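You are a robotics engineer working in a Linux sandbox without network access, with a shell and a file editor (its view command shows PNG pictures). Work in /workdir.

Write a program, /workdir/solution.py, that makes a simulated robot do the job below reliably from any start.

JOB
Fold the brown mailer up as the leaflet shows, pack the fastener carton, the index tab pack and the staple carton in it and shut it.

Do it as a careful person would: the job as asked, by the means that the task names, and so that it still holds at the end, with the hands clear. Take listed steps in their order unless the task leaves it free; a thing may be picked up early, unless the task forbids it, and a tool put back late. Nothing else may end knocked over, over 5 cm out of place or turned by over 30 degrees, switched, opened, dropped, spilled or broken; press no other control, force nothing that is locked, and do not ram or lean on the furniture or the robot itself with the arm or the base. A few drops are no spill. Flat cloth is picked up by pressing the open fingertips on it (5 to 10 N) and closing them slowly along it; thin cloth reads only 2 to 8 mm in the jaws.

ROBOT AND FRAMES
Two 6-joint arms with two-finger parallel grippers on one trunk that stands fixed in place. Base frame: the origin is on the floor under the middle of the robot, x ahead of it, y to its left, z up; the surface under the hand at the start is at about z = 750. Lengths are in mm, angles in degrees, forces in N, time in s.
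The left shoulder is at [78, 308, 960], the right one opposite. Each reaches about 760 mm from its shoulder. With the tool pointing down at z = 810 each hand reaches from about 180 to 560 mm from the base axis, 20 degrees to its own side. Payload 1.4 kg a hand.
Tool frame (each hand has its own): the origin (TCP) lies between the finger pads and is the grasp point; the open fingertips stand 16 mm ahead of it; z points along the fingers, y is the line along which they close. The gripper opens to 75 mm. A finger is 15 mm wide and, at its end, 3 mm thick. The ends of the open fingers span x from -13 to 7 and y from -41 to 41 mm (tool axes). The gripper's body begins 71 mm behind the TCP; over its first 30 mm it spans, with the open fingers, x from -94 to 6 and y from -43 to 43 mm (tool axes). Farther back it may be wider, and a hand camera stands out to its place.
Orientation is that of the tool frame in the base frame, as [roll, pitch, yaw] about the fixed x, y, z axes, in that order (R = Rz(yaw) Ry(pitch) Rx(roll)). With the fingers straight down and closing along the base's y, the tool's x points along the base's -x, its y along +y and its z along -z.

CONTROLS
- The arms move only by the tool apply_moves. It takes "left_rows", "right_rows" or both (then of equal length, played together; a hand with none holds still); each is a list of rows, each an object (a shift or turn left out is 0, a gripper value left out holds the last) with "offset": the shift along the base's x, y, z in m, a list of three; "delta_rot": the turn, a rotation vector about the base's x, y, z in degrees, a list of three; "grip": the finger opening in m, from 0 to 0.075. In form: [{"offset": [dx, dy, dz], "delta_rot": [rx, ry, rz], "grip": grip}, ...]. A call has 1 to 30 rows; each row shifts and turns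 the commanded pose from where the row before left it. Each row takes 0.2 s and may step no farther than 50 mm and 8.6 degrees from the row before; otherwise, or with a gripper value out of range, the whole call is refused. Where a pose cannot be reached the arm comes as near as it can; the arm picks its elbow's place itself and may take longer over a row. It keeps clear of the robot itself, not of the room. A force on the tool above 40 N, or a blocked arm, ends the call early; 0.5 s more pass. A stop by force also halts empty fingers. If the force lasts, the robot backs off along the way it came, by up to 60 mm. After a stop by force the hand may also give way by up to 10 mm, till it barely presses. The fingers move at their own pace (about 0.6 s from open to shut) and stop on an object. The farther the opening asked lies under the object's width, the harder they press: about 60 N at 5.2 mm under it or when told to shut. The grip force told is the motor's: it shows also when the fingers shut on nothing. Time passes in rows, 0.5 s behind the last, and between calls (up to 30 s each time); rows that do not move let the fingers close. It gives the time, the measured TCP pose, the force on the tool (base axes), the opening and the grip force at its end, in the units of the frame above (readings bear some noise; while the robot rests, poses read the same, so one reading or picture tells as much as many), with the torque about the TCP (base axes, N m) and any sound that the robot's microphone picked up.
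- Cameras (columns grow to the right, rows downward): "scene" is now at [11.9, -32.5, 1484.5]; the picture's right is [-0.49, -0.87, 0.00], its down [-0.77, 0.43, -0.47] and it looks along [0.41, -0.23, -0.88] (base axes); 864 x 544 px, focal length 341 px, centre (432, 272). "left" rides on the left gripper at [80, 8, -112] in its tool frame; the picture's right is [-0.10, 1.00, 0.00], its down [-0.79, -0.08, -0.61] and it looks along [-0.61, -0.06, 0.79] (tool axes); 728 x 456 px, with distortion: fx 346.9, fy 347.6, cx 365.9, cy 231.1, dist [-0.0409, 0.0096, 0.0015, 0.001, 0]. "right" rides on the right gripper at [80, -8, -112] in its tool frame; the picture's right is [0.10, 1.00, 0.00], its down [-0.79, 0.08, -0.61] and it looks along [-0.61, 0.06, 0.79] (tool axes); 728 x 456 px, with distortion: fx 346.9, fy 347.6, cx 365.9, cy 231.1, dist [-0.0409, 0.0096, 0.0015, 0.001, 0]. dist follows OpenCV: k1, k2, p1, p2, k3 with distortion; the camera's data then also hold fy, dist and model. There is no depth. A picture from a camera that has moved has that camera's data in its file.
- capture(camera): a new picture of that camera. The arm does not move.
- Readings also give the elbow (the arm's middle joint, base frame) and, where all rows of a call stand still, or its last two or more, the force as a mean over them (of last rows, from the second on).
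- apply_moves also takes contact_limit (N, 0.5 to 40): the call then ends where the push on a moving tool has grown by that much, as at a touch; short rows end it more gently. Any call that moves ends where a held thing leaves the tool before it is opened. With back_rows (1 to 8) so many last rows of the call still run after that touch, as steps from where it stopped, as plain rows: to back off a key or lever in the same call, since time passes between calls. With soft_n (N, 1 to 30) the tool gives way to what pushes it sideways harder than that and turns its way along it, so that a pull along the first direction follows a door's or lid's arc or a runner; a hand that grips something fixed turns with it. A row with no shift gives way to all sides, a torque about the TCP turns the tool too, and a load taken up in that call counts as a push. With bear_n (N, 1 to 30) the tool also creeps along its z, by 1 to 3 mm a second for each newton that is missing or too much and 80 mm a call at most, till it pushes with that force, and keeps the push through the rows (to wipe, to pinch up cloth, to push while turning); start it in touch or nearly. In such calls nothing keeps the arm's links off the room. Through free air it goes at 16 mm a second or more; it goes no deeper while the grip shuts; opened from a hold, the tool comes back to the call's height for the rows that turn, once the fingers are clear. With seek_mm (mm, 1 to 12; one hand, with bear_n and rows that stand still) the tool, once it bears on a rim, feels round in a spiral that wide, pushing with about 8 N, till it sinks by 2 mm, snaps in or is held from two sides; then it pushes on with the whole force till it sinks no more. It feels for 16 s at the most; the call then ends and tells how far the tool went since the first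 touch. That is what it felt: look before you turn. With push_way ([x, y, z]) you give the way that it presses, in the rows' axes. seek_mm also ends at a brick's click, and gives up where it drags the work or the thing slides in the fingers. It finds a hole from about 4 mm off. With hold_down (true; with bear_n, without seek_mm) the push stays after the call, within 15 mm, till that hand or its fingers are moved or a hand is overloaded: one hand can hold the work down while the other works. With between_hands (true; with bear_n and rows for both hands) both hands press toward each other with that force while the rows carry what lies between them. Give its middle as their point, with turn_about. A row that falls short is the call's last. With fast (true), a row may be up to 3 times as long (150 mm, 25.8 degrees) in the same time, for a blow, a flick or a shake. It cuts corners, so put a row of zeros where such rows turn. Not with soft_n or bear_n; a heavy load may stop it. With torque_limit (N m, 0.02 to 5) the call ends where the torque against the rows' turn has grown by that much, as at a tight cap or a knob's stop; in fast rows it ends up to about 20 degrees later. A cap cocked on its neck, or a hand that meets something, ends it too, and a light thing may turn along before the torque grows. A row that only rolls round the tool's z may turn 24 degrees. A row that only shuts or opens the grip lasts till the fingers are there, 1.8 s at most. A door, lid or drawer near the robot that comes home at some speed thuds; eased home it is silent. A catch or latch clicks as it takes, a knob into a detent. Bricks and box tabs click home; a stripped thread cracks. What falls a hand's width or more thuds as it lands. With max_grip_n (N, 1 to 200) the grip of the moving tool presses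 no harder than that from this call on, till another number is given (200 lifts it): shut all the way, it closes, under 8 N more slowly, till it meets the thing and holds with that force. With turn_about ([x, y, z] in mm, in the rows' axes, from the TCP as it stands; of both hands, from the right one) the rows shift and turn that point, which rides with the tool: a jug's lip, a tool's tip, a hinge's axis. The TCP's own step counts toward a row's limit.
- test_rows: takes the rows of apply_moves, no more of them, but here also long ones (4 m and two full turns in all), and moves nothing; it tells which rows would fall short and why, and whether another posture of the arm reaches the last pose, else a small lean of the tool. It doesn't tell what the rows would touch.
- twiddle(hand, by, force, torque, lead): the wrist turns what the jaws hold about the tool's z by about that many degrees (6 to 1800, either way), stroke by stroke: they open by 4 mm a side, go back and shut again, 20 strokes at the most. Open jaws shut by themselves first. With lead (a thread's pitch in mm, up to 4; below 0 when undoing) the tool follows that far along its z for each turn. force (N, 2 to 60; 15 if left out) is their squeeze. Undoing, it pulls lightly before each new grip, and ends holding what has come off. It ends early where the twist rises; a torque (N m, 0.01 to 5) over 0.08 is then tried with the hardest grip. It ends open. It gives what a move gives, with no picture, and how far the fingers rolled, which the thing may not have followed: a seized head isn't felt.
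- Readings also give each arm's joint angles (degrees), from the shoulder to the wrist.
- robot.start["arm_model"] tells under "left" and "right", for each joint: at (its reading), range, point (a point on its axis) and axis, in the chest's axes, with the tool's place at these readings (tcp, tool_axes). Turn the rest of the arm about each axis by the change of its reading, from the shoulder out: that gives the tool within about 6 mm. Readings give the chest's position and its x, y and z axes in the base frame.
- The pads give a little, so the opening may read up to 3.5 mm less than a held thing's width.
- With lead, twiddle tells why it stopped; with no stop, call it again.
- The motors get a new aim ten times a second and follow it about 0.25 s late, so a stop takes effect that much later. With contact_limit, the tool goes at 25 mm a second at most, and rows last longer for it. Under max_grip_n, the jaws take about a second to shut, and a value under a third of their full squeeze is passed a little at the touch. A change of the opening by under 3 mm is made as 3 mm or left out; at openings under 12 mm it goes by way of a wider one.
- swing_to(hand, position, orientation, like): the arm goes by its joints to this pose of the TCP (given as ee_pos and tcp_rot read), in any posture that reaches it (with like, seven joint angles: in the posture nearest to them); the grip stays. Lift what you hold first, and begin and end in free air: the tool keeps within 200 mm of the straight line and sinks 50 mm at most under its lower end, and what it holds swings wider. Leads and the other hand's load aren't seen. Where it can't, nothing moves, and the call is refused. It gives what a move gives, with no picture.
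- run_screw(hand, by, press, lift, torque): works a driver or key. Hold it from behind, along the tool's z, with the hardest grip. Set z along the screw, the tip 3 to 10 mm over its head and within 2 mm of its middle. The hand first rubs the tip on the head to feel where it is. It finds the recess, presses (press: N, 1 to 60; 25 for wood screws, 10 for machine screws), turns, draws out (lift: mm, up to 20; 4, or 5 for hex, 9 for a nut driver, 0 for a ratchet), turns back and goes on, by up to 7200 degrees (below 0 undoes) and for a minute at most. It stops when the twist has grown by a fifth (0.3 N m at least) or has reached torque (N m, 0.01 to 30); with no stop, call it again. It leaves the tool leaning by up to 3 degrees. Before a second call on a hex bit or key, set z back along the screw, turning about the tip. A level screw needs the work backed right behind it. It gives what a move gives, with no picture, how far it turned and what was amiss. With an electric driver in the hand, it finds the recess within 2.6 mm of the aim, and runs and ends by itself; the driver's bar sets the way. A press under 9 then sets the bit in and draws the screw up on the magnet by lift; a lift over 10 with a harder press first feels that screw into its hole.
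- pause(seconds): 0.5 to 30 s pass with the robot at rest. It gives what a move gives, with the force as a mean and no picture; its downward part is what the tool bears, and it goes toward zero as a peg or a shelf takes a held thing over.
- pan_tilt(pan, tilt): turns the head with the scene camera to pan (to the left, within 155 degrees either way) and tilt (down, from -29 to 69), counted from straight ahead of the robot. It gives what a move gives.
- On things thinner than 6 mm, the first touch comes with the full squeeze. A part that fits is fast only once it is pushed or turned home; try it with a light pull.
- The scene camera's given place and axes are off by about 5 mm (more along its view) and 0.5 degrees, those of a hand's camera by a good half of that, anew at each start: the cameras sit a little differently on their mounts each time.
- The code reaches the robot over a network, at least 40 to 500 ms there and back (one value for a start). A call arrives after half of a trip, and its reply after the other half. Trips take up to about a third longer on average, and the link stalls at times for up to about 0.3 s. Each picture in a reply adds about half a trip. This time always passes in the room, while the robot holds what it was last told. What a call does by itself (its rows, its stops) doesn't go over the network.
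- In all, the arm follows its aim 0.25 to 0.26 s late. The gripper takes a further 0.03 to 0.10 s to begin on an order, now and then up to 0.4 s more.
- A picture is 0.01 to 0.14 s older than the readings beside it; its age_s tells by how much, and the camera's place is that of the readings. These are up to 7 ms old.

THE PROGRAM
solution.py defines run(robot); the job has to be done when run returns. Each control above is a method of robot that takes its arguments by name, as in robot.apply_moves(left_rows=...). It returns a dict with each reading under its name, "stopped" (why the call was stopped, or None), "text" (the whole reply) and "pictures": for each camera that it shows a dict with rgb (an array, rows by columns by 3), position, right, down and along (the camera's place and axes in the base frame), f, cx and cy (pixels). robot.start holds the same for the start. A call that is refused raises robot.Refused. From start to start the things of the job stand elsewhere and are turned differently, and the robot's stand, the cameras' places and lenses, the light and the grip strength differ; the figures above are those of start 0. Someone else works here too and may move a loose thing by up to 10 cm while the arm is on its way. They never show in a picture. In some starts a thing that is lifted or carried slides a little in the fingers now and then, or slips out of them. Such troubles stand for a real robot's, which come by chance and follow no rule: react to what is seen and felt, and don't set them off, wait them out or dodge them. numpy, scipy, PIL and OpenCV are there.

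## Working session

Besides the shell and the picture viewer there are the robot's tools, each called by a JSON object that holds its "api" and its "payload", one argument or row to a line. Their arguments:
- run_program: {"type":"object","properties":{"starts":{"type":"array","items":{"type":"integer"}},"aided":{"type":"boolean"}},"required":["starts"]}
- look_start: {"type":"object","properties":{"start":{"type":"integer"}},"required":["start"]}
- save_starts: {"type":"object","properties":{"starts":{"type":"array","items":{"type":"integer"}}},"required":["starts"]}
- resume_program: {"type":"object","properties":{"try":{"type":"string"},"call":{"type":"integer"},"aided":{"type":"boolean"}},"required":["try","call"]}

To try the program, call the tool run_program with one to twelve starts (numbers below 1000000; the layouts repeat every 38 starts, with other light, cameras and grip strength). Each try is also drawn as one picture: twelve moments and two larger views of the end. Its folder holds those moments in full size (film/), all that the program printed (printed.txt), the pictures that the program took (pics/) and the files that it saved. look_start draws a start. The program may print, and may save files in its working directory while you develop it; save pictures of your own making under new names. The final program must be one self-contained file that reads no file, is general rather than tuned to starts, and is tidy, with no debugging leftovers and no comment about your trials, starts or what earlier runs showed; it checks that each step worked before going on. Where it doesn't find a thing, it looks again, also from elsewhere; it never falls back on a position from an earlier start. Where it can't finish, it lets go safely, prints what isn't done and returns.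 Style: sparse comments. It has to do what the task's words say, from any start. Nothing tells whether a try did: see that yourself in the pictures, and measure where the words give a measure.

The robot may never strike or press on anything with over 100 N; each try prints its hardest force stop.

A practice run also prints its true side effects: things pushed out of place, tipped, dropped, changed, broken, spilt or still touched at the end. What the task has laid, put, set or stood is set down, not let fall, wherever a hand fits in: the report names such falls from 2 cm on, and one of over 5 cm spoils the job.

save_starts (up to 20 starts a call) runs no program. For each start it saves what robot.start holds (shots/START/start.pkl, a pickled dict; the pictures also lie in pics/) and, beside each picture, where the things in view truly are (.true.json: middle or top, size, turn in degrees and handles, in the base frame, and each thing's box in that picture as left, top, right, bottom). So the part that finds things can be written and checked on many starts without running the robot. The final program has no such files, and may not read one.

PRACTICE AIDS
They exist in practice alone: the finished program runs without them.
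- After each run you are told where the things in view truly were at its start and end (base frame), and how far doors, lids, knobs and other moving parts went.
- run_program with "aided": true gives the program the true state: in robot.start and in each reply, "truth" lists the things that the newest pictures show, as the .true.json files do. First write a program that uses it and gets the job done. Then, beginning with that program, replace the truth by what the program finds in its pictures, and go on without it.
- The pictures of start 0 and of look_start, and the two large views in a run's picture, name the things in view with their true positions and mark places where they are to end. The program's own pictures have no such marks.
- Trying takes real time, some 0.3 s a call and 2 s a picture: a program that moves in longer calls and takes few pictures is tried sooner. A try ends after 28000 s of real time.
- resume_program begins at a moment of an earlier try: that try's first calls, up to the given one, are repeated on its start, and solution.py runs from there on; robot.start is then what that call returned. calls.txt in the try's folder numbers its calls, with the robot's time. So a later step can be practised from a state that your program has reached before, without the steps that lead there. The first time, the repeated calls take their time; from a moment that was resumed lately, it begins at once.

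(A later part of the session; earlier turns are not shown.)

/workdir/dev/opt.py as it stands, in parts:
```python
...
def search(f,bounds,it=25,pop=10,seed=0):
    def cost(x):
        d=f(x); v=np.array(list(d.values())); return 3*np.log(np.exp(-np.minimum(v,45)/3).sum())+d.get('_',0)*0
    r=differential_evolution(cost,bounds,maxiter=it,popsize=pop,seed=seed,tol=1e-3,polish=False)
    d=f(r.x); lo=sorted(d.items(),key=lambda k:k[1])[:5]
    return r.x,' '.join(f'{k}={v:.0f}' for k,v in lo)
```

```bash
cd /workdir; cat > dev/seat.sh <<'EOF'
for d in runs/$1_start*; do [ -f $d/out.txt ] || continue; echo "${d:5} $(sed -n '/checkpoint s6/,/checkpoint s8/p' $d/out.txt | grep -E 'deep|squeezed|pressed|regripped|rolling|checkpoint s7' | python3 -c "
import sys,re
side='l'
o=[]; last=''
for l in sys.stdin:
    if 'checkpoint' in l: side='r'; o.append('||'); continue
    g=lambda k: (lambda m: round(float(m[1])) if m else 90)(re.search(' '+k+r'=([\d.]+)',l))
    t,i=g(side+'t'),g(side+'i'); h=re.search(side.upper()+r'\[([^]]*)\]o(\d+)',l)
    z=float(h[1].split()[2])
    if 'rolling' in l: last=f'[F{g(\"F\")} B{g(\"B\")} be{g(side+\"be\")} fe{g(side+\"fe\")}]'
    elif 'deep' in l: o.append(last+f' D{z:.0f}')
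    elif 'squeezed' in l: o.append(f'S{t}/{i}o{h[2]}')
    elif 'regripped' in l: o.append(f'G{t}/{i}o{h[2]}')
    else: o.append(f'{t}/{i}o{h[2]}'+('*'*int(re.search(r'pressed \d+ (\d)',l)[1])))
print(' '.join(o))")"; done | cut -c1-230
EOF
bash dev/seat.sh 069; bash dev/seat.sh 066 | cut -c1-90;  bash dev/seat.sh 064 | cut -c1-90
```

```text
069_start100 [F90 B90 be114 fe93] D26 S71/109o9 G71/110o8 82/98o9** || [F90 B90 be92 fe93] D12 S72/108o8 G76/104o8 83/97o9**
069_start101 [F90 B88 be96 fe106] D14 S73/107o8 G77/104o8 82/98o9** || [F90 B90 be90 fe93] D10 S80/100o8 G81/100o8
069_start102 [F87 B90 be117 fe95] D8 S70/110o9 G69/111o9 82/98o9** || [F90 B90 be98 fe96] D12 S71/109o9 G73/108o9 82/98o9**
069_start103 [F90 B90 be116 fe95] D57 S74/97o14 S75/95o14 S75/95o14 S75/95o14
069_start85 [F90 B90 be113 fe96] D54 S76/104o9 G77/103o9 80/100o9** || [F90 B90 be90 fe112] D12 S71/110o9 G69/111o8 82/98o10**
069_start89 [F90 B90 be112 fe94] D7 S73/107o8 G77/103o8 82/98o9** || [F90 B90 be92 fe99] D10 S73/108o8 G76/104o8 81/99o9**
069_start94 [F90 B88 be117 fe94] D53 S69/111o9 G68/112o8 80/100o10** || [F88 B90 be90 fe90] D12 S72/108o8 G78/102o8 81/99o9**
069_start95 [F90 B90 be116 fe92] D55 S76/104o9 G78/103o9 83/98o9** || [F90 B90 be92 fe94] D12 S73/107o9 G77/103o9 82/98o9**
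069_start96 [F90 B90 be94 fe95] D15 S76/104o9 G78/103o9 83/98o9** || [F90 B90 be90 fe94] D12 S76/105o9 G78/103o8 83/97o9**
069_start97 [F90 B88 be99 fe94] D15 S74/106o9 G77/103o9 82/98o9** || [F90 B90 be90 fe94] D11 S74/106o8 G78/102o8 87/94o9**
069_start98 [F90 B90 be101 fe95] D11 S75/105o9 G77/103o9 82/98o9** || [F90 B90 be93 fe93] D10 S80/100o9 G80/100o8
069_start99 [F90 B87 be109 fe94] D12 S71/109o9 G76/104o9 82/98o10** || [F90 B90 be93 fe94] D11 S73/108o8 G77/104o9 81/99o9**
066_start82 [F90 B90 be104 fe95] D18 S70/110o9 72/108o9 80/100o9 90/90o17** || [F90 B90 be
066_start83 [F90 B88 be99 fe94] D19 S72/108o8 || [F90 B90 be94 fe93] D13 S74/106o8
066_start84 [F90 B88 be95 fe92] D16 S73/107o8 || [F90 B90 be93 fe93] D12 S73/107o8
066_start85 [F90 B90 be119 fe97] D58 S70/110o9 72/101o16 72/101o16 90/76o24 90/76o24 S70/1
066_start86 [F90 B90 be112 fe93] D6 S72/108o8 || [F90 B90 be90 fe94] D10 S75/106o8
066_start87 [F90 B90 be122 fe94] D58 S76/105o9 || [F90 B90 be92 fe95] D10 S76/104o8
066_start88 [F90 B88 be96 fe118] D10 S71/110o8 71/109o9 80/100o10** || [F90 B90 be90 fe94]
066_start89 
066_start90 [F90 B90 be110 fe94] D6 S74/106o8 || [F90 B90 be90 fe90] D11 S72/108o8
066_start91 [F90 B90 be106 fe93] D11 S72/108o8 || [F90 B90 be98 fe96] D12 S74/106o8
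066_start92 [F90 B88 be97 fe116] D7 S71/109o8 80/100o9** || [F90 B90 be93 fe95] D12 S72/10
066_start93 [F88 B88 be114 fe95] D6 S70/110o9 70/110o9 70/110o9 70/109o17 82/98o9** || [F8
064_start76 [F90 B90 be117 fe93] D7 S73/107o8 || [F90 B90 be92 fe95] D13 S74/106o8
064_start77 [F90 B88 be107 fe96] D7 S71/109o9 80/100o9** || [F90 B90 be92 fe95] D13 S80/10
064_start78 [F90 B90 be109 fe94] D8 S75/105o9 || [F90 B90 be90 fe94] D10 S70/110o8 69/110o
064_start79 [F90 B90 be112 fe95] D6 S72/108o9 || [F90 B90 be92 fe106] D12 S74/106o9
```

```bash
cd /workdir && ls && wc -l src/*.py && grep -n "def " src/e_job.py
```

```text
dev
old
pics
runs
shots
solution.py
src
start0
  254 src/a_base.py
   75 src/b_box.py
  405 src/c_cam.py
  215 src/d_rig.py
  115 src/dbg.py
 1005 src/e_job.py
 2069 total
24:def reach_of(hand, p):
28:def at_ease(hand, T):
33:def lean_for(hand, p, least=0, roll=0):
38:def near(A, B, far, turned):
45:    def __init__(self, rig):
56:    def to(self, hand, p, pose, grip=None, push=(0, 0, 0), speed=120):
62:    def where(self, hand):
66:    def park(self, *hands):
71:    def turn_head(self, pan):
76:    def find_blank(self):
86:    def sight(self, hand, M):
90:            def pose(p):
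108:    def survey(self):
128:    def workplace(self):
137:    def drag(self, goal):
174:    def place_blank(self):
189:    def picture(self):
194:    def locate(self, *loose, unsure=()):
216:    def check(self, name, least, *loose):
221:    def spot(self, name, u, v, angle=None, z=0):
228:    def aloft(self, hand, T, height):
236:    def rise(self, *hands, height=CLEAR):
242:    def over(self, hand, stop):
248:    def pin(self, hand, u, v, pose, force):
257:    def pinch(self, hand, name, u, v, R, opening=36, onto=None):
273:    def carry(self, hand, M, press=3, **folds):
286:    def press(self, hand, force):
289:    def let_go(self, hand, opening=24):
294:    def gate(self, s):
299:    def free(self, *hands):
314:    def hold_blank(self, hand):
325:    def hold_box(self, s, place):
338:    def hold_wall(self, s):
352:    def grip_wall(self, hand):
360:    def crease(self, hand, name, spot, pose, moment, start, most, last=1, z=0, watched=False):
368:        def stop(a, share=1):
373:        def track():
395:    def peel(self, u, force=10, angle=40):
402:        def braced(share):
405:        def pressing(a, speed):
410:        def support(view, a):
439:    def crease_front_wall(self):
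442:        def pose(a):
463:    def crease_front_ear(self, s):
466:        def pose(a):
477:    def lift_back_ear(self, s, pose):
481:        def on_edge(a):
499:    def crease_back_ear(self, s):
502:        def pose(a):
524:    def stand_front_wall(self):
534:    def raise_back_wall(self):
561:    def ease_back_wall(self):
578:    def side_stop(self, s, u, z, tu, tv, opening=0, push=(0, 0, 0), speed=50):
583:    def wedge_side(self, s):
600:    def roll_side(self, s):
606:        def on_wall(a, rolled, tu, tv, opening, force):
636:    def seat_wall(self, hand, squeezing, v, clicks):
658:    def fold_left_side(self):
668:    def fold_right_side(self):
683:    def find_goods(self, name):
695:    def in_box(self, C):
698:    def grasp(self, name, C):
711:    def pick(self, name, C):
715:        def look():
758:    def release(self, opening):
763:    def set_box(self):
774:    def deliver(self, name):
778:        def at(u, v, z, **how):
799:    def pack(self, name):
812:    def crease_wing(self, s):
819:        def normal(a):
822:        def at(a, radius, opening, pushing=False, speed=45):
828:        def squeezing(a, pushing=False):
850:    def crease_flap(self):
856:        def at(a, u, opening, speed=40):
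874:    def shut_lid(self):
887:        def on(name, lid, flap, along):
890:        def onward(a):
893:        def between(rear, front, push):
898:        def folding(flap, force):
902:        def corner(lid):
906:        def closing(lid, span, slope):
944:    def back_off(self):
966:    def steps(self):
982:    def attempt(self, what, step, doubts):
995:    def work(self):
1004:def run(robot):
```

```bash
cd /workdir && sed -n 1,440p src/e_job.py
```

```text
from d_rig import *


# ---------------------------------------------------------------- the job

PARK = {'left': leaning('left', (250, 450, 960)), 'right': leaning('right', (250, -450, 960))}
OTHER = {'left': 'right', 'right': 'left'}
MIDDLE = vec(2, 0, 16)
PALM = vec(6, 0, -71)
CLEAR = 100
SET_TIME = 8
CARTON_LEAN = 32
HOLD_LEAN = 38

# Where the mailer is put for each stage, so that both arms reach what they need.
FLAT_YAW = -52
HELD_YAW = {'right': -85, 'left': -93}
WALL_PLACE = flat(392, -102, -93)
PACK_PLACE = flat(374, -130, -70)
WING_PLACE = {1: flat(395, -105, -108), -1: flat(412, -125, -83)}
LID_PLACE = flat(395, -105, -82)


def reach_of(hand, p):
    return np.hypot(p[0] - 60, p[1] - (300 if hand == 'left' else -300))


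def at_ease(hand, T):
    q = inverse(hand, T)
    return slack(q) > 10 and q[2] > 54


def lean_for(hand, p, least=0, roll=0):
    """The least lean at which a hand's fingertips get to p with the joints well off their stops."""
    return next((a for a in range(least, 40, 2) if at_ease(hand, leaning(hand, p, a, roll, TIP))), 40)


def near(A, B, far, turned):
    return (np.array(gap(A, B)) < (far, turned)).all()


class Job:
    """M is the mailer's frame as last measured, folds its creases' angles, held the panel that each hand holds."""

    def __init__(self, rig):
        self.rig = rig
        self.M = np.eye(4)
        self.folds = dict.fromkeys(PANELS, 0.)
        self.held = {}
        self.places = []
        self.card = None
        self.home = None
        self.level = CARD
        self.picked_at = None

    def to(self, hand, p, pose, grip=None, push=(0, 0, 0), speed=120):
        """A stop for the hand's working point, all in the mailer's frame."""
        R = stance(*pose) if np.ndim(pose) == 1 else pose
        T = self.M @ frame(vec(*p) - R @ self.rig.arms[hand].point, R)
        return To(T, grip, self.M[:3, :3] @ vec(*push), speed)

    def where(self, hand):
        arm = self.rig.arms[hand]
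        return apply(inv(self.M) @ arm.pose, arm.point)

    def park(self, *hands):
        away = {h: (PARK[h], None) for h in hands if not near(self.rig.arms[h].goal, PARK[h], 3, 2)}
        if away:
            self.rig.swing(away)

    def turn_head(self, pan):
        self.rig.take(self.rig.call('pan_tilt', pan=pan, tilt=60))

    # ------------------------------------------------------------ finding and placing the blank

    def find_blank(self):
        for pan in (-15, -35, 5):
            self.turn_head(pan)
            view = self.rig.look('scene')
            seen, agreed = fit_blank(view, spot_blank(view), (8, 5, 3, 2))
            if agreed > .7:
                X = view.T @ inv(seen)
                return flat(X[0, 3], X[1, 3], yaw_of(X)), view, seen
        raise Trouble('the flat mailer is nowhere to be seen')

    def sight(self, hand, M):
        """Looks at the blank from four poses of a hand and fits the arms to what it sees."""
        rig, count = self.rig, 0
        for back, up, lean, roll in ((40, 115, 10, 0), (10, 60, 24, 55), (10, 60, 10, -55), (30, 50, 34, 0)):
            def pose(p):
                return leaning(hand, p, lean_for(hand, p, lean, roll), roll, TIP)

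            p = M[:3, 3] + rz(heading(hand, M[:3, 3])) @ vec(-back, 0, up)
            p[0] = max(p[0], 330)
            while not at_ease(hand, pose(p)) and reach_of(hand, p) > 400:
                p = p + rz(heading(hand, p)) @ vec(-8, 0, 2)
            rig.swing({hand: (pose(p), 75)})
            shot = rig.look(hand)
            T, agreed = fit_blank(shot, M, (24, 20, 16, 12, 8, 5, 3, 3), rough=True)
            if agreed > .6:
                rig.sightings.append((hand, shot.q, T, len(self.places) - 1))
                rig.tips += [(shot, tip, uv) for tip, uv in find_fingertips(shot, rig.arms[hand].opening)]
                M = rig.calibrate(self.places)
                count += 1
        self.park(hand)
        return M, count

    def survey(self):
        """Finds the blank and uses it as a target to calibrate both arms."""
        rig = self.rig
        for _ in range(3):
            M, view, seen = self.find_blank()
            kept = len(rig.sightings), len(rig.tips), len(self.places)
            X = view.told @ inv(seen)
            self.places.append(flat(X[0, 3], X[1, 3], yaw_of(X)))
            M, left = self.sight('left', M)
            M, right = self.sight('right', M)
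            _, again, still = self.find_blank()
            self.note(f'survey {left} {right} {rig.misfit:.2f} {M[:2, 3]} {yaw_of(M):.1f}')
            if min(left, right) >= 3 and gap(X, again.told @ inv(still))[0] < 8 and rig.misfit < 2:
                rig.scene_error = inv(again.told) @ M @ still
                self.M = M
                self.card = again.colour_at(apply(again.T @ inv(still), BLANK_FACE))
                return
            del rig.sightings[kept[0]:], rig.tips[kept[1]:], self.places[kept[2]:]
        raise Trouble('the mailer could not be measured')

    def workplace(self):
        """Where the blank is folded: clear of the goods board and short of the leaflet."""
        xs, ys = np.arange(600, 900, 3.), np.arange(-380, -80, 3.)
        top = self.rig.look('scene').from_above(flat(0, 0, 0), xs, ys)
        white = ((top[..., 2] > 1.15 * self.card[2]) & (top[..., 2] > .78 * top[..., 0])).mean(0) > .08
        foot = xs[white.argmax()] if white.any() else xs[-1]
        self.note(f'leaflet {foot}')
        return flat(np.clip(foot - 312, 368, 388), -232, FLAT_YAW)

    def drag(self, goal):
        """Slides the flat blank with one fingertip of each hand."""
        rig = self.rig
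        n = int(max(np.divide(gap(self.M, goal), (25, 6)).max(), 1)) + 1
        way = [blend(self.M, goal, t) for t in np.linspace(0, 1, n + 1)]
        spots = [(s * u, v, CARD) for s in (1, -1) for u, v in
                 ((70, -95), (70, -30), (70, 30), (70, 90), (60, 160), (50, 265), (115, -85), (115, 85), (110, 188),
                  (130, -35), (130, 35), (205, -30), (205, 30))]
        tracks = np.array([apply(T, spots) for T in way])
        nearest = np.array([T[0, 3] - 60 for T in way])[:, None]
        ease = {h: np.minimum(np.minimum(620 - reach_of(h, tracks.T).T, reach_of(h, tracks.T).T - 230),
                              2 * (tracks[..., 0] - np.maximum(nearest, 250)) + 40).min(0) for h in HANDS}
        apart = tracks[:, :, None] - tracks[:, None]
        score = np.minimum(np.minimum(ease['left'][:, None], ease['right'][None]),
                           np.minimum(np.linalg.norm(apart[0], axis=-1) - 230, apart[..., 1].min(0) - 110))
        down, landing, pulling = vec(0, 0, -9), {}, {}
        for h, k in zip(HANDS, np.unravel_index(score.argmax(), score.shape)):
            track = tracks[:, k]
            rig.arms[h].point = TIP
            lean = max(lean_for(h, p, 8) for p in track)
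            poses = [leaning(h, p, lean, 0, TIP) for p in track]
            pulls = [2.7 * unit(d + 1e-6) + down for d in np.diff(track, axis=0)]
            landing[h] = [To(shifted(poses[0], (0, 0, 12))), To(poses[0], speed=25), To(poses[0], push=down, speed=30)]
            pulling[h] = [To(blend(A, B, t, TIP), 0, pull) for A, B, pull in zip(poses[:1] + poses, poses, pulls[:1] + pulls)
                          for t in (.34, .67, 1)]
        rig.swing({h: (shifted(stops[0].T, (0, 0, 50)), 0) for h, stops in landing.items()})
        rig.both(landing)
        rig.play(pulling)
        for _ in range(8):
            short = {h: a.short * (1, 1, 0) for h, a in rig.arms.items()}
            if max(map(np.linalg.norm, short.values())) < 4:
                break
            rig.play({h: [To(a.goal, 0, a.push + .1 * np.clip(short[h], -7, 7))] * 2 for h, a in rig.arms.items()})
        rig.both({h: [To(a.pose, push=down, speed=30)] for h, a in rig.arms.items()})
        self.rise(*HANDS)
        self.park(*HANDS)

    def place_blank(self):
        self.park(*HANDS)
        self.survey()
        self.home = self.workplace()
        for k in range(7):
            if near(self.M, self.home, 9 + k / 2, 3 + k / 4):
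                return self.survey()
            far, turned = gap(self.M, self.home)
            self.drag(blend(self.M, self.home, 1 + 5 / (far + 3 * turned)))
            self.M = self.find_blank()[0]
            self.note(f'dragged {self.M[:2, 3]} {yaw_of(self.M):.1f}')
        raise Trouble('the blank does not follow the fingers')

    # ------------------------------------------------------------ measuring the mailer

    def picture(self):
        view = self.rig.look('scene')
        view.learn_card(self.card)
        return view

    def locate(self, *loose, unsure=()):
        """Measures the mailer's place and some folds; those in unsure may lie anywhere."""
        view = self.picture()
        M, folds, share = fit = fit_mailer(view, self.M, self.folds, loose)
        if share < .5 and not self.held:
            moved = fit_mailer(view, seek_mailer(view, self.M, self.folds), self.folds, loose)
            M, folds, share = moved if moved[2] > 1.3 * share else fit
        for name in unsure:
            ways = guesses(name)
            part = family(next(iter(ways[0])))
            scores = np.array([Edges(view, M, {**folds, **way}, part).score() for way in ways])
            unexpected = np.array([abs(way[name] - self.folds[name]) > 22 for way in ways])
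            folds = {**folds, **ways[np.argmax(scores - .32 * np.abs(scores) * unexpected)]}
            loose = tuple({**dict.fromkeys(loose), **ways[0]})
        if unsure:
            M, folds, share = fit_mailer(view, M, folds, loose, (3, 2, 2))
        self.note(f'located {M[:2, 3]} {yaw_of(M):.1f} ' + ' '.join(f'{k}={folds[k]:.1f}' for k in loose) + f' {share:.2f}', view=view)
        if share < .25:
            raise Trouble('the mailer does not look as it should')
        self.M, self.folds = M, folds
        return view

    def check(self, name, least, *loose):
        self.locate(*loose, unsure=(name,))
        if self.folds[name] < least:
            raise Trouble(f'the {name} is not folded far enough')

    def spot(self, name, u, v, angle=None, z=0):
        """A point of a panel that is folded by an angle, and the way that its inner face looks."""
        T = placed(self.folds if angle is None else {**self.folds, name: angle}, name)
        return apply(T, (u, v, z)), T[:3, 2]

    # ------------------------------------------------------------ hands on the card

    def aloft(self, hand, T, height):
        """A pose raised till the fingertips are that high, and leant as far as the arm needs."""
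        T = shifted(T, (0, 0, max(TABLE + height - apply(T, TIP)[2], 0)))
        tip = apply(T, TIP)
        axis = rz(heading(hand, tip)) @ vec(0, -1, 0)
        poses = [frame(tip - R @ TIP, R) for R in (from_rotvec(a * axis) @ T[:3, :3] for a in range(0, 30, 3))]
        return next((P for P in poses if at_ease(hand, P)), poses[-1])

    def rise(self, *hands, height=CLEAR):
        arms = self.rig.arms
        for h in hands:
            self.held.pop(h, None)
        self.rig.both({h: [To(arms[h].goal, speed=40), To(self.aloft(h, arms[h].goal, height))] for h in hands})

    def over(self, hand, stop):
        """Brings a hand through the air to above a stop."""
        if apply(self.rig.arms[hand].goal, TIP)[2] < TABLE + CLEAR - 3:
            self.rise(hand)
        self.rig.swing({hand: (self.aloft(hand, stop.T, CLEAR), stop.grip)})

    def pin(self, hand, u, v, pose, force):
        """Holds the card down on the table with a shut hand."""
        self.rig.arms[hand].point = TIP
        self.over(hand, self.to(hand, (u, v, 0), pose, 0))
        self.rig.move(hand, self.to(hand, (u, v, 22), pose), self.to(hand, (u, v, CARD), pose, speed=25),
                      self.to(hand, (u, v, CARD), pose, push=(0, 0, -force), speed=25))
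        self.folds['base'], self.held[hand] = 0, 'base'
        self.note(f'pinned {hand}')

    def pinch(self, hand, name, u, v, R, opening=36, onto=None):
        """Takes a panel by its faces, the fingertips at (u, v) of it; they come along their own axis or along onto."""
        rig = self.rig
        rig.arms[hand].point = MIDDLE
        T = placed(self.folds, name)
        p, R = apply(T, (u, v, CARD / 2)), T[:3, :3] @ R
        before = self.to(hand, p - 37 * (R[:, 2] if onto is None else vec(*onto)), R, opening)
        self.over(hand, before)
        rig.move(hand, before, self.to(hand, p, R, speed=60))
        rig.settle(hand)
        rig.move(hand, *[self.to(hand, p, R, g, speed=40) for g in (14, 8, 0, 0, 0, 0)])
        self.note(f'pinched {name}')
        if not .5 < rig.arms[hand].opening < 5:
            raise Trouble(f'the {name} is not between the fingers')
        self.held[hand] = name

    def carry(self, hand, M, press=3, **folds):
        """Slides the mailer, and changes folds, by the panel that a hand holds."""
        arm, name = self.rig.arms[hand], self.held[hand]
        grasp = inv(self.M @ placed(self.folds, name)) @ arm.goal
        stops = []
        for t in np.linspace(0, 1, 7)[1:]:
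            now = {**self.folds, **{k: self.folds[k] * (1 - t) + a * t for k, a in folds.items()}}
            stops.append(To(blend(self.M, M, t) @ placed(now, name) @ grasp, push=(0, 0, -press * (not now['base'])), speed=60))
        self.rig.move(hand, *stops)
        self.M, self.folds = M, now
        if arm.opening < .5:
            raise Trouble(f'the {name} has slipped from the fingers')

    def press(self, hand, force):
        self.rig.move(hand, To(self.rig.arms[hand].goal, push=(0, 0, -force), speed=25))

    def let_go(self, hand, opening=24):
        T = self.rig.arms[hand].goal
        self.rig.move(hand, To(T, speed=30), *[To(T, opening)] * 3, To(shifted(T, -35 * T[:3, 2]), speed=70))
        self.rise(hand)

    def gate(self, s):
        """A pose beside the box's front corner, from which a hand gets to the front wall clear of the lid."""
        R = rx(-90) @ astride(90 + s * HOLD_LEAN, -s)
        return self.M @ frame(vec(s * 150, -80, 105) - R @ MIDDLE, R)

    def free(self, *hands):
        """Lets go of the mailer and parks these hands."""
        for s, hand in SIDE.items():
            name = self.held.get(hand) if hand in hands else None
            if name == 'base':
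                self.rise(hand)
            elif name:
                self.let_go(hand)
            if name == 'front' and self.folds['right outer']:
                self.rig.move(hand, To(self.gate(s)))
        self.park(*hands)
        # Left alone, the blank tips up rather than lift its lid off the table.
        if not self.held and self.folds['back'] < 20:
            self.folds['base'] = self.folds['back']

    def hold_blank(self, hand):
        """Holds the blank flat by its front wall and turns it for the other hand."""
        if self.held.get(hand) != 'front':
            self.free(*HANDS)
            self.locate('base', 'back', 'front')
            self.pinch(hand, 'front', *((32, -102, astride(100)) if hand == 'right' else (-50, -102, astride(60))))
            self.carry(hand, self.M, base=0)
            self.carry(hand, flat(*self.home[:2, 3], HELD_YAW[hand]))
            self.press(hand, 10)
        self.locate('back', 'front')

    def hold_box(self, s, place):
        """Holds the box by its front wall and sets it at a place."""
        hand = SIDE[s]
        if self.held.get(hand) != 'front':
            self.free(*HANDS)
            self.locate('lid')
            self.rig.swing({hand: (self.gate(s), 30)})
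            self.pinch(hand, 'front', s * 52, -102, astride(90 + s * HOLD_LEAN, -s), 30, onto=(0, 0, -1))
        if not near(self.M, place, 8, 3):
            self.carry(hand, place, press=2)
        self.press(hand, 10)
        self.locate('lid')

    def hold_wall(self, s):
        """Grips a double wall, from above unless the fingers already straddle it."""
        rig, hand = self.rig, SIDE[s]
        rig.arms[hand].point = TIP
        stop = self.to(hand, (s * 89, 4, 24), (0, 37, 90), 18, speed=30)
        if not near(rig.arms[hand].goal, stop.T, 40, 20):
            self.over(hand, To(stop.T, 30))
            rig.move(hand, To(shifted(stop.T, (0, 0, 55)), speed=60))
            rig.settle(hand)
        elif hand in self.held:
            rig.move(hand, To(rig.arms[hand].goal, speed=30), *[To(rig.arms[hand].goal, 18)] * 3)
        rig.move(hand, stop)
        self.grip_wall(hand)

    def grip_wall(self, hand):
        rig = self.rig
        rig.move(hand, *[To(rig.arms[hand].goal, 0)] * 5)
        self.note('wall', 'scene')
        if not 6 < rig.arms[hand].opening < 13:
            raise Trouble(f'the {hand} wall is not between the fingers')
        self.held[hand] = hand + ' outer'

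    def crease(self, hand, name, spot, pose, moment, start, most, last=1, z=0, watched=False):
        """Folds a panel nearly flat and holds it there, so that it springs back to about a right angle.

        A fingertip pushes on its outer face; its spot and pose depend on the angle. A watched fold adapts the push
        step by step and follows the mailer where the holding hand gives way."""
        rig, holder = self.rig, self.rig.arms[OTHER[hand]]
        grasp = inv(holder.pose) @ self.M

        def stop(a, share=1):
            p, inward = self.spot(name, *spot(a), a, z)
            lever = (vec(*spot(a), 0) - PANELS[name].pivot) @ PANELS[name].out
            return self.to(hand, p, pose(a), push=share * moment / lever * inward, speed=50)

        def track():
            if watched:
                X = holder.pose @ grasp
                self.M = flat(X[0, 3], X[1, 3], yaw_of(X))

        angles, added = np.linspace(start, most, 12), 0
        stepwise = watched & (angles < 125)
        for a in angles[stepwise]:
            added = rig.follow(hand, stop(a), unit(stop(a).push), np.clip(added, -.8, 1.2), within=7)
            track()
            self.note(f'ear {a:.0f} {added:.1f} {rig.arms[hand].short @ unit(stop(a).push):.1f}')
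        rig.move(hand, *[stop(a, np.interp(a, (most - 30, most), (1, last))) for a in angles[~stepwise]])
        rig.wait(SET_TIME)
        self.note(f'flat {name}')
        rig.move(hand, *[stop(a, share) for a, share in ((most - 15, .8), (130, .5), (110, .2), (90, 0), (78, 0))])
        track()
        self.folds[name] = 93
        self.rise(hand)
        self.park(hand)

    # ------------------------------------------------------------ front wall and ears

    def peel(self, u, force=10, angle=40):
        """Tips the front half up by the friction of a fingertip on its cut edge; it stays a little off the table."""
        rig, edge, R = self.rig, vec(u, -126.2, 0), stance(6, 6, -6)
        base, pin = PANELS['base'], rig.here('left')
        out, lever = base.out, (edge - base.pivot) @ base.out
        rig.arms['right'].point = vec(6, 20 * np.sign(R[:, 1] @ out), 16)

        def braced(share):
            return To(pin.T, push=pin.push + self.M[:3, :3] @ (share * force * out), speed=10)

        def pressing(a, speed):
            T = base.fold(a)
            push = T[:3, :3] @ (-force * np.interp(a, (0, 9), (.7, 1)) * out + (0, 0, min(a / 7, 1.4)))
            return self.to('right', apply(T, edge), rx(a / 2) @ R, push=push, speed=speed)

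        def support(view, a):
            M, folds, _ = fit_mailer(view, self.M, {**self.folds, 'base': a, 'back': a, 'front': a / 4}, ('base', 'back', 'front'))
            return Edges(view, M, folds).score()

        self.over('right', self.to('right', edge + 8 * out, R, 40))
        for _ in range(4):
            if self.folds['back'] > 3.5:
                return
            rig.move('right', self.to('right', edge + 7 * out + (0, 0, 8), R, speed=90))
            rig.settle('right')
            rig.move('right', self.to('right', edge + 5 * out, R, push=(0, 0, -5), speed=18))
            rig.both({'right': [self.to('right', edge, R, push=-.7 * force * out + (0, 0, -5), speed=5)], 'left': [braced(.6)]})
            self.note(f'loaded {(edge - self.where("right")) @ out:.1f}')
            view = None
            if (edge - self.where('right')) @ out < 9:
                rig.move('right', pressing(0, 5), pressing(250 / lever, 6), pressing(600 / lever, 12),
                         *[pressing(a, lever / 4.5) for a in np.linspace(600 / lever, angle, 7)[1:]])
                rig.wait(SET_TIME / 4)
                view = self.picture()
                self.note(f'peeled {support(view, angle - 3):.0f} {support(view, 0):.0f}', view=view)
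            rig.both({'right': [To(rig.arms['right'].goal, speed=12)], 'left': [braced(0)]})
            rig.move('right', self.to('right', edge + 9 * out + (0, 0, 10), rx(17) @ R, speed=50))
            if view and support(view, angle - 3) > support(view, 0):
                self.folds['back'] = 13
                return
            self.locate(unsure=('back',))
            self.folds['base'], force = 0, 1.06 * force
        raise Trouble('the card does not come off the table')

    def crease_front_wall(self):
        rig, u, spot, stand = self.rig, 52, (-35, 35), (26, 7, 80)
```

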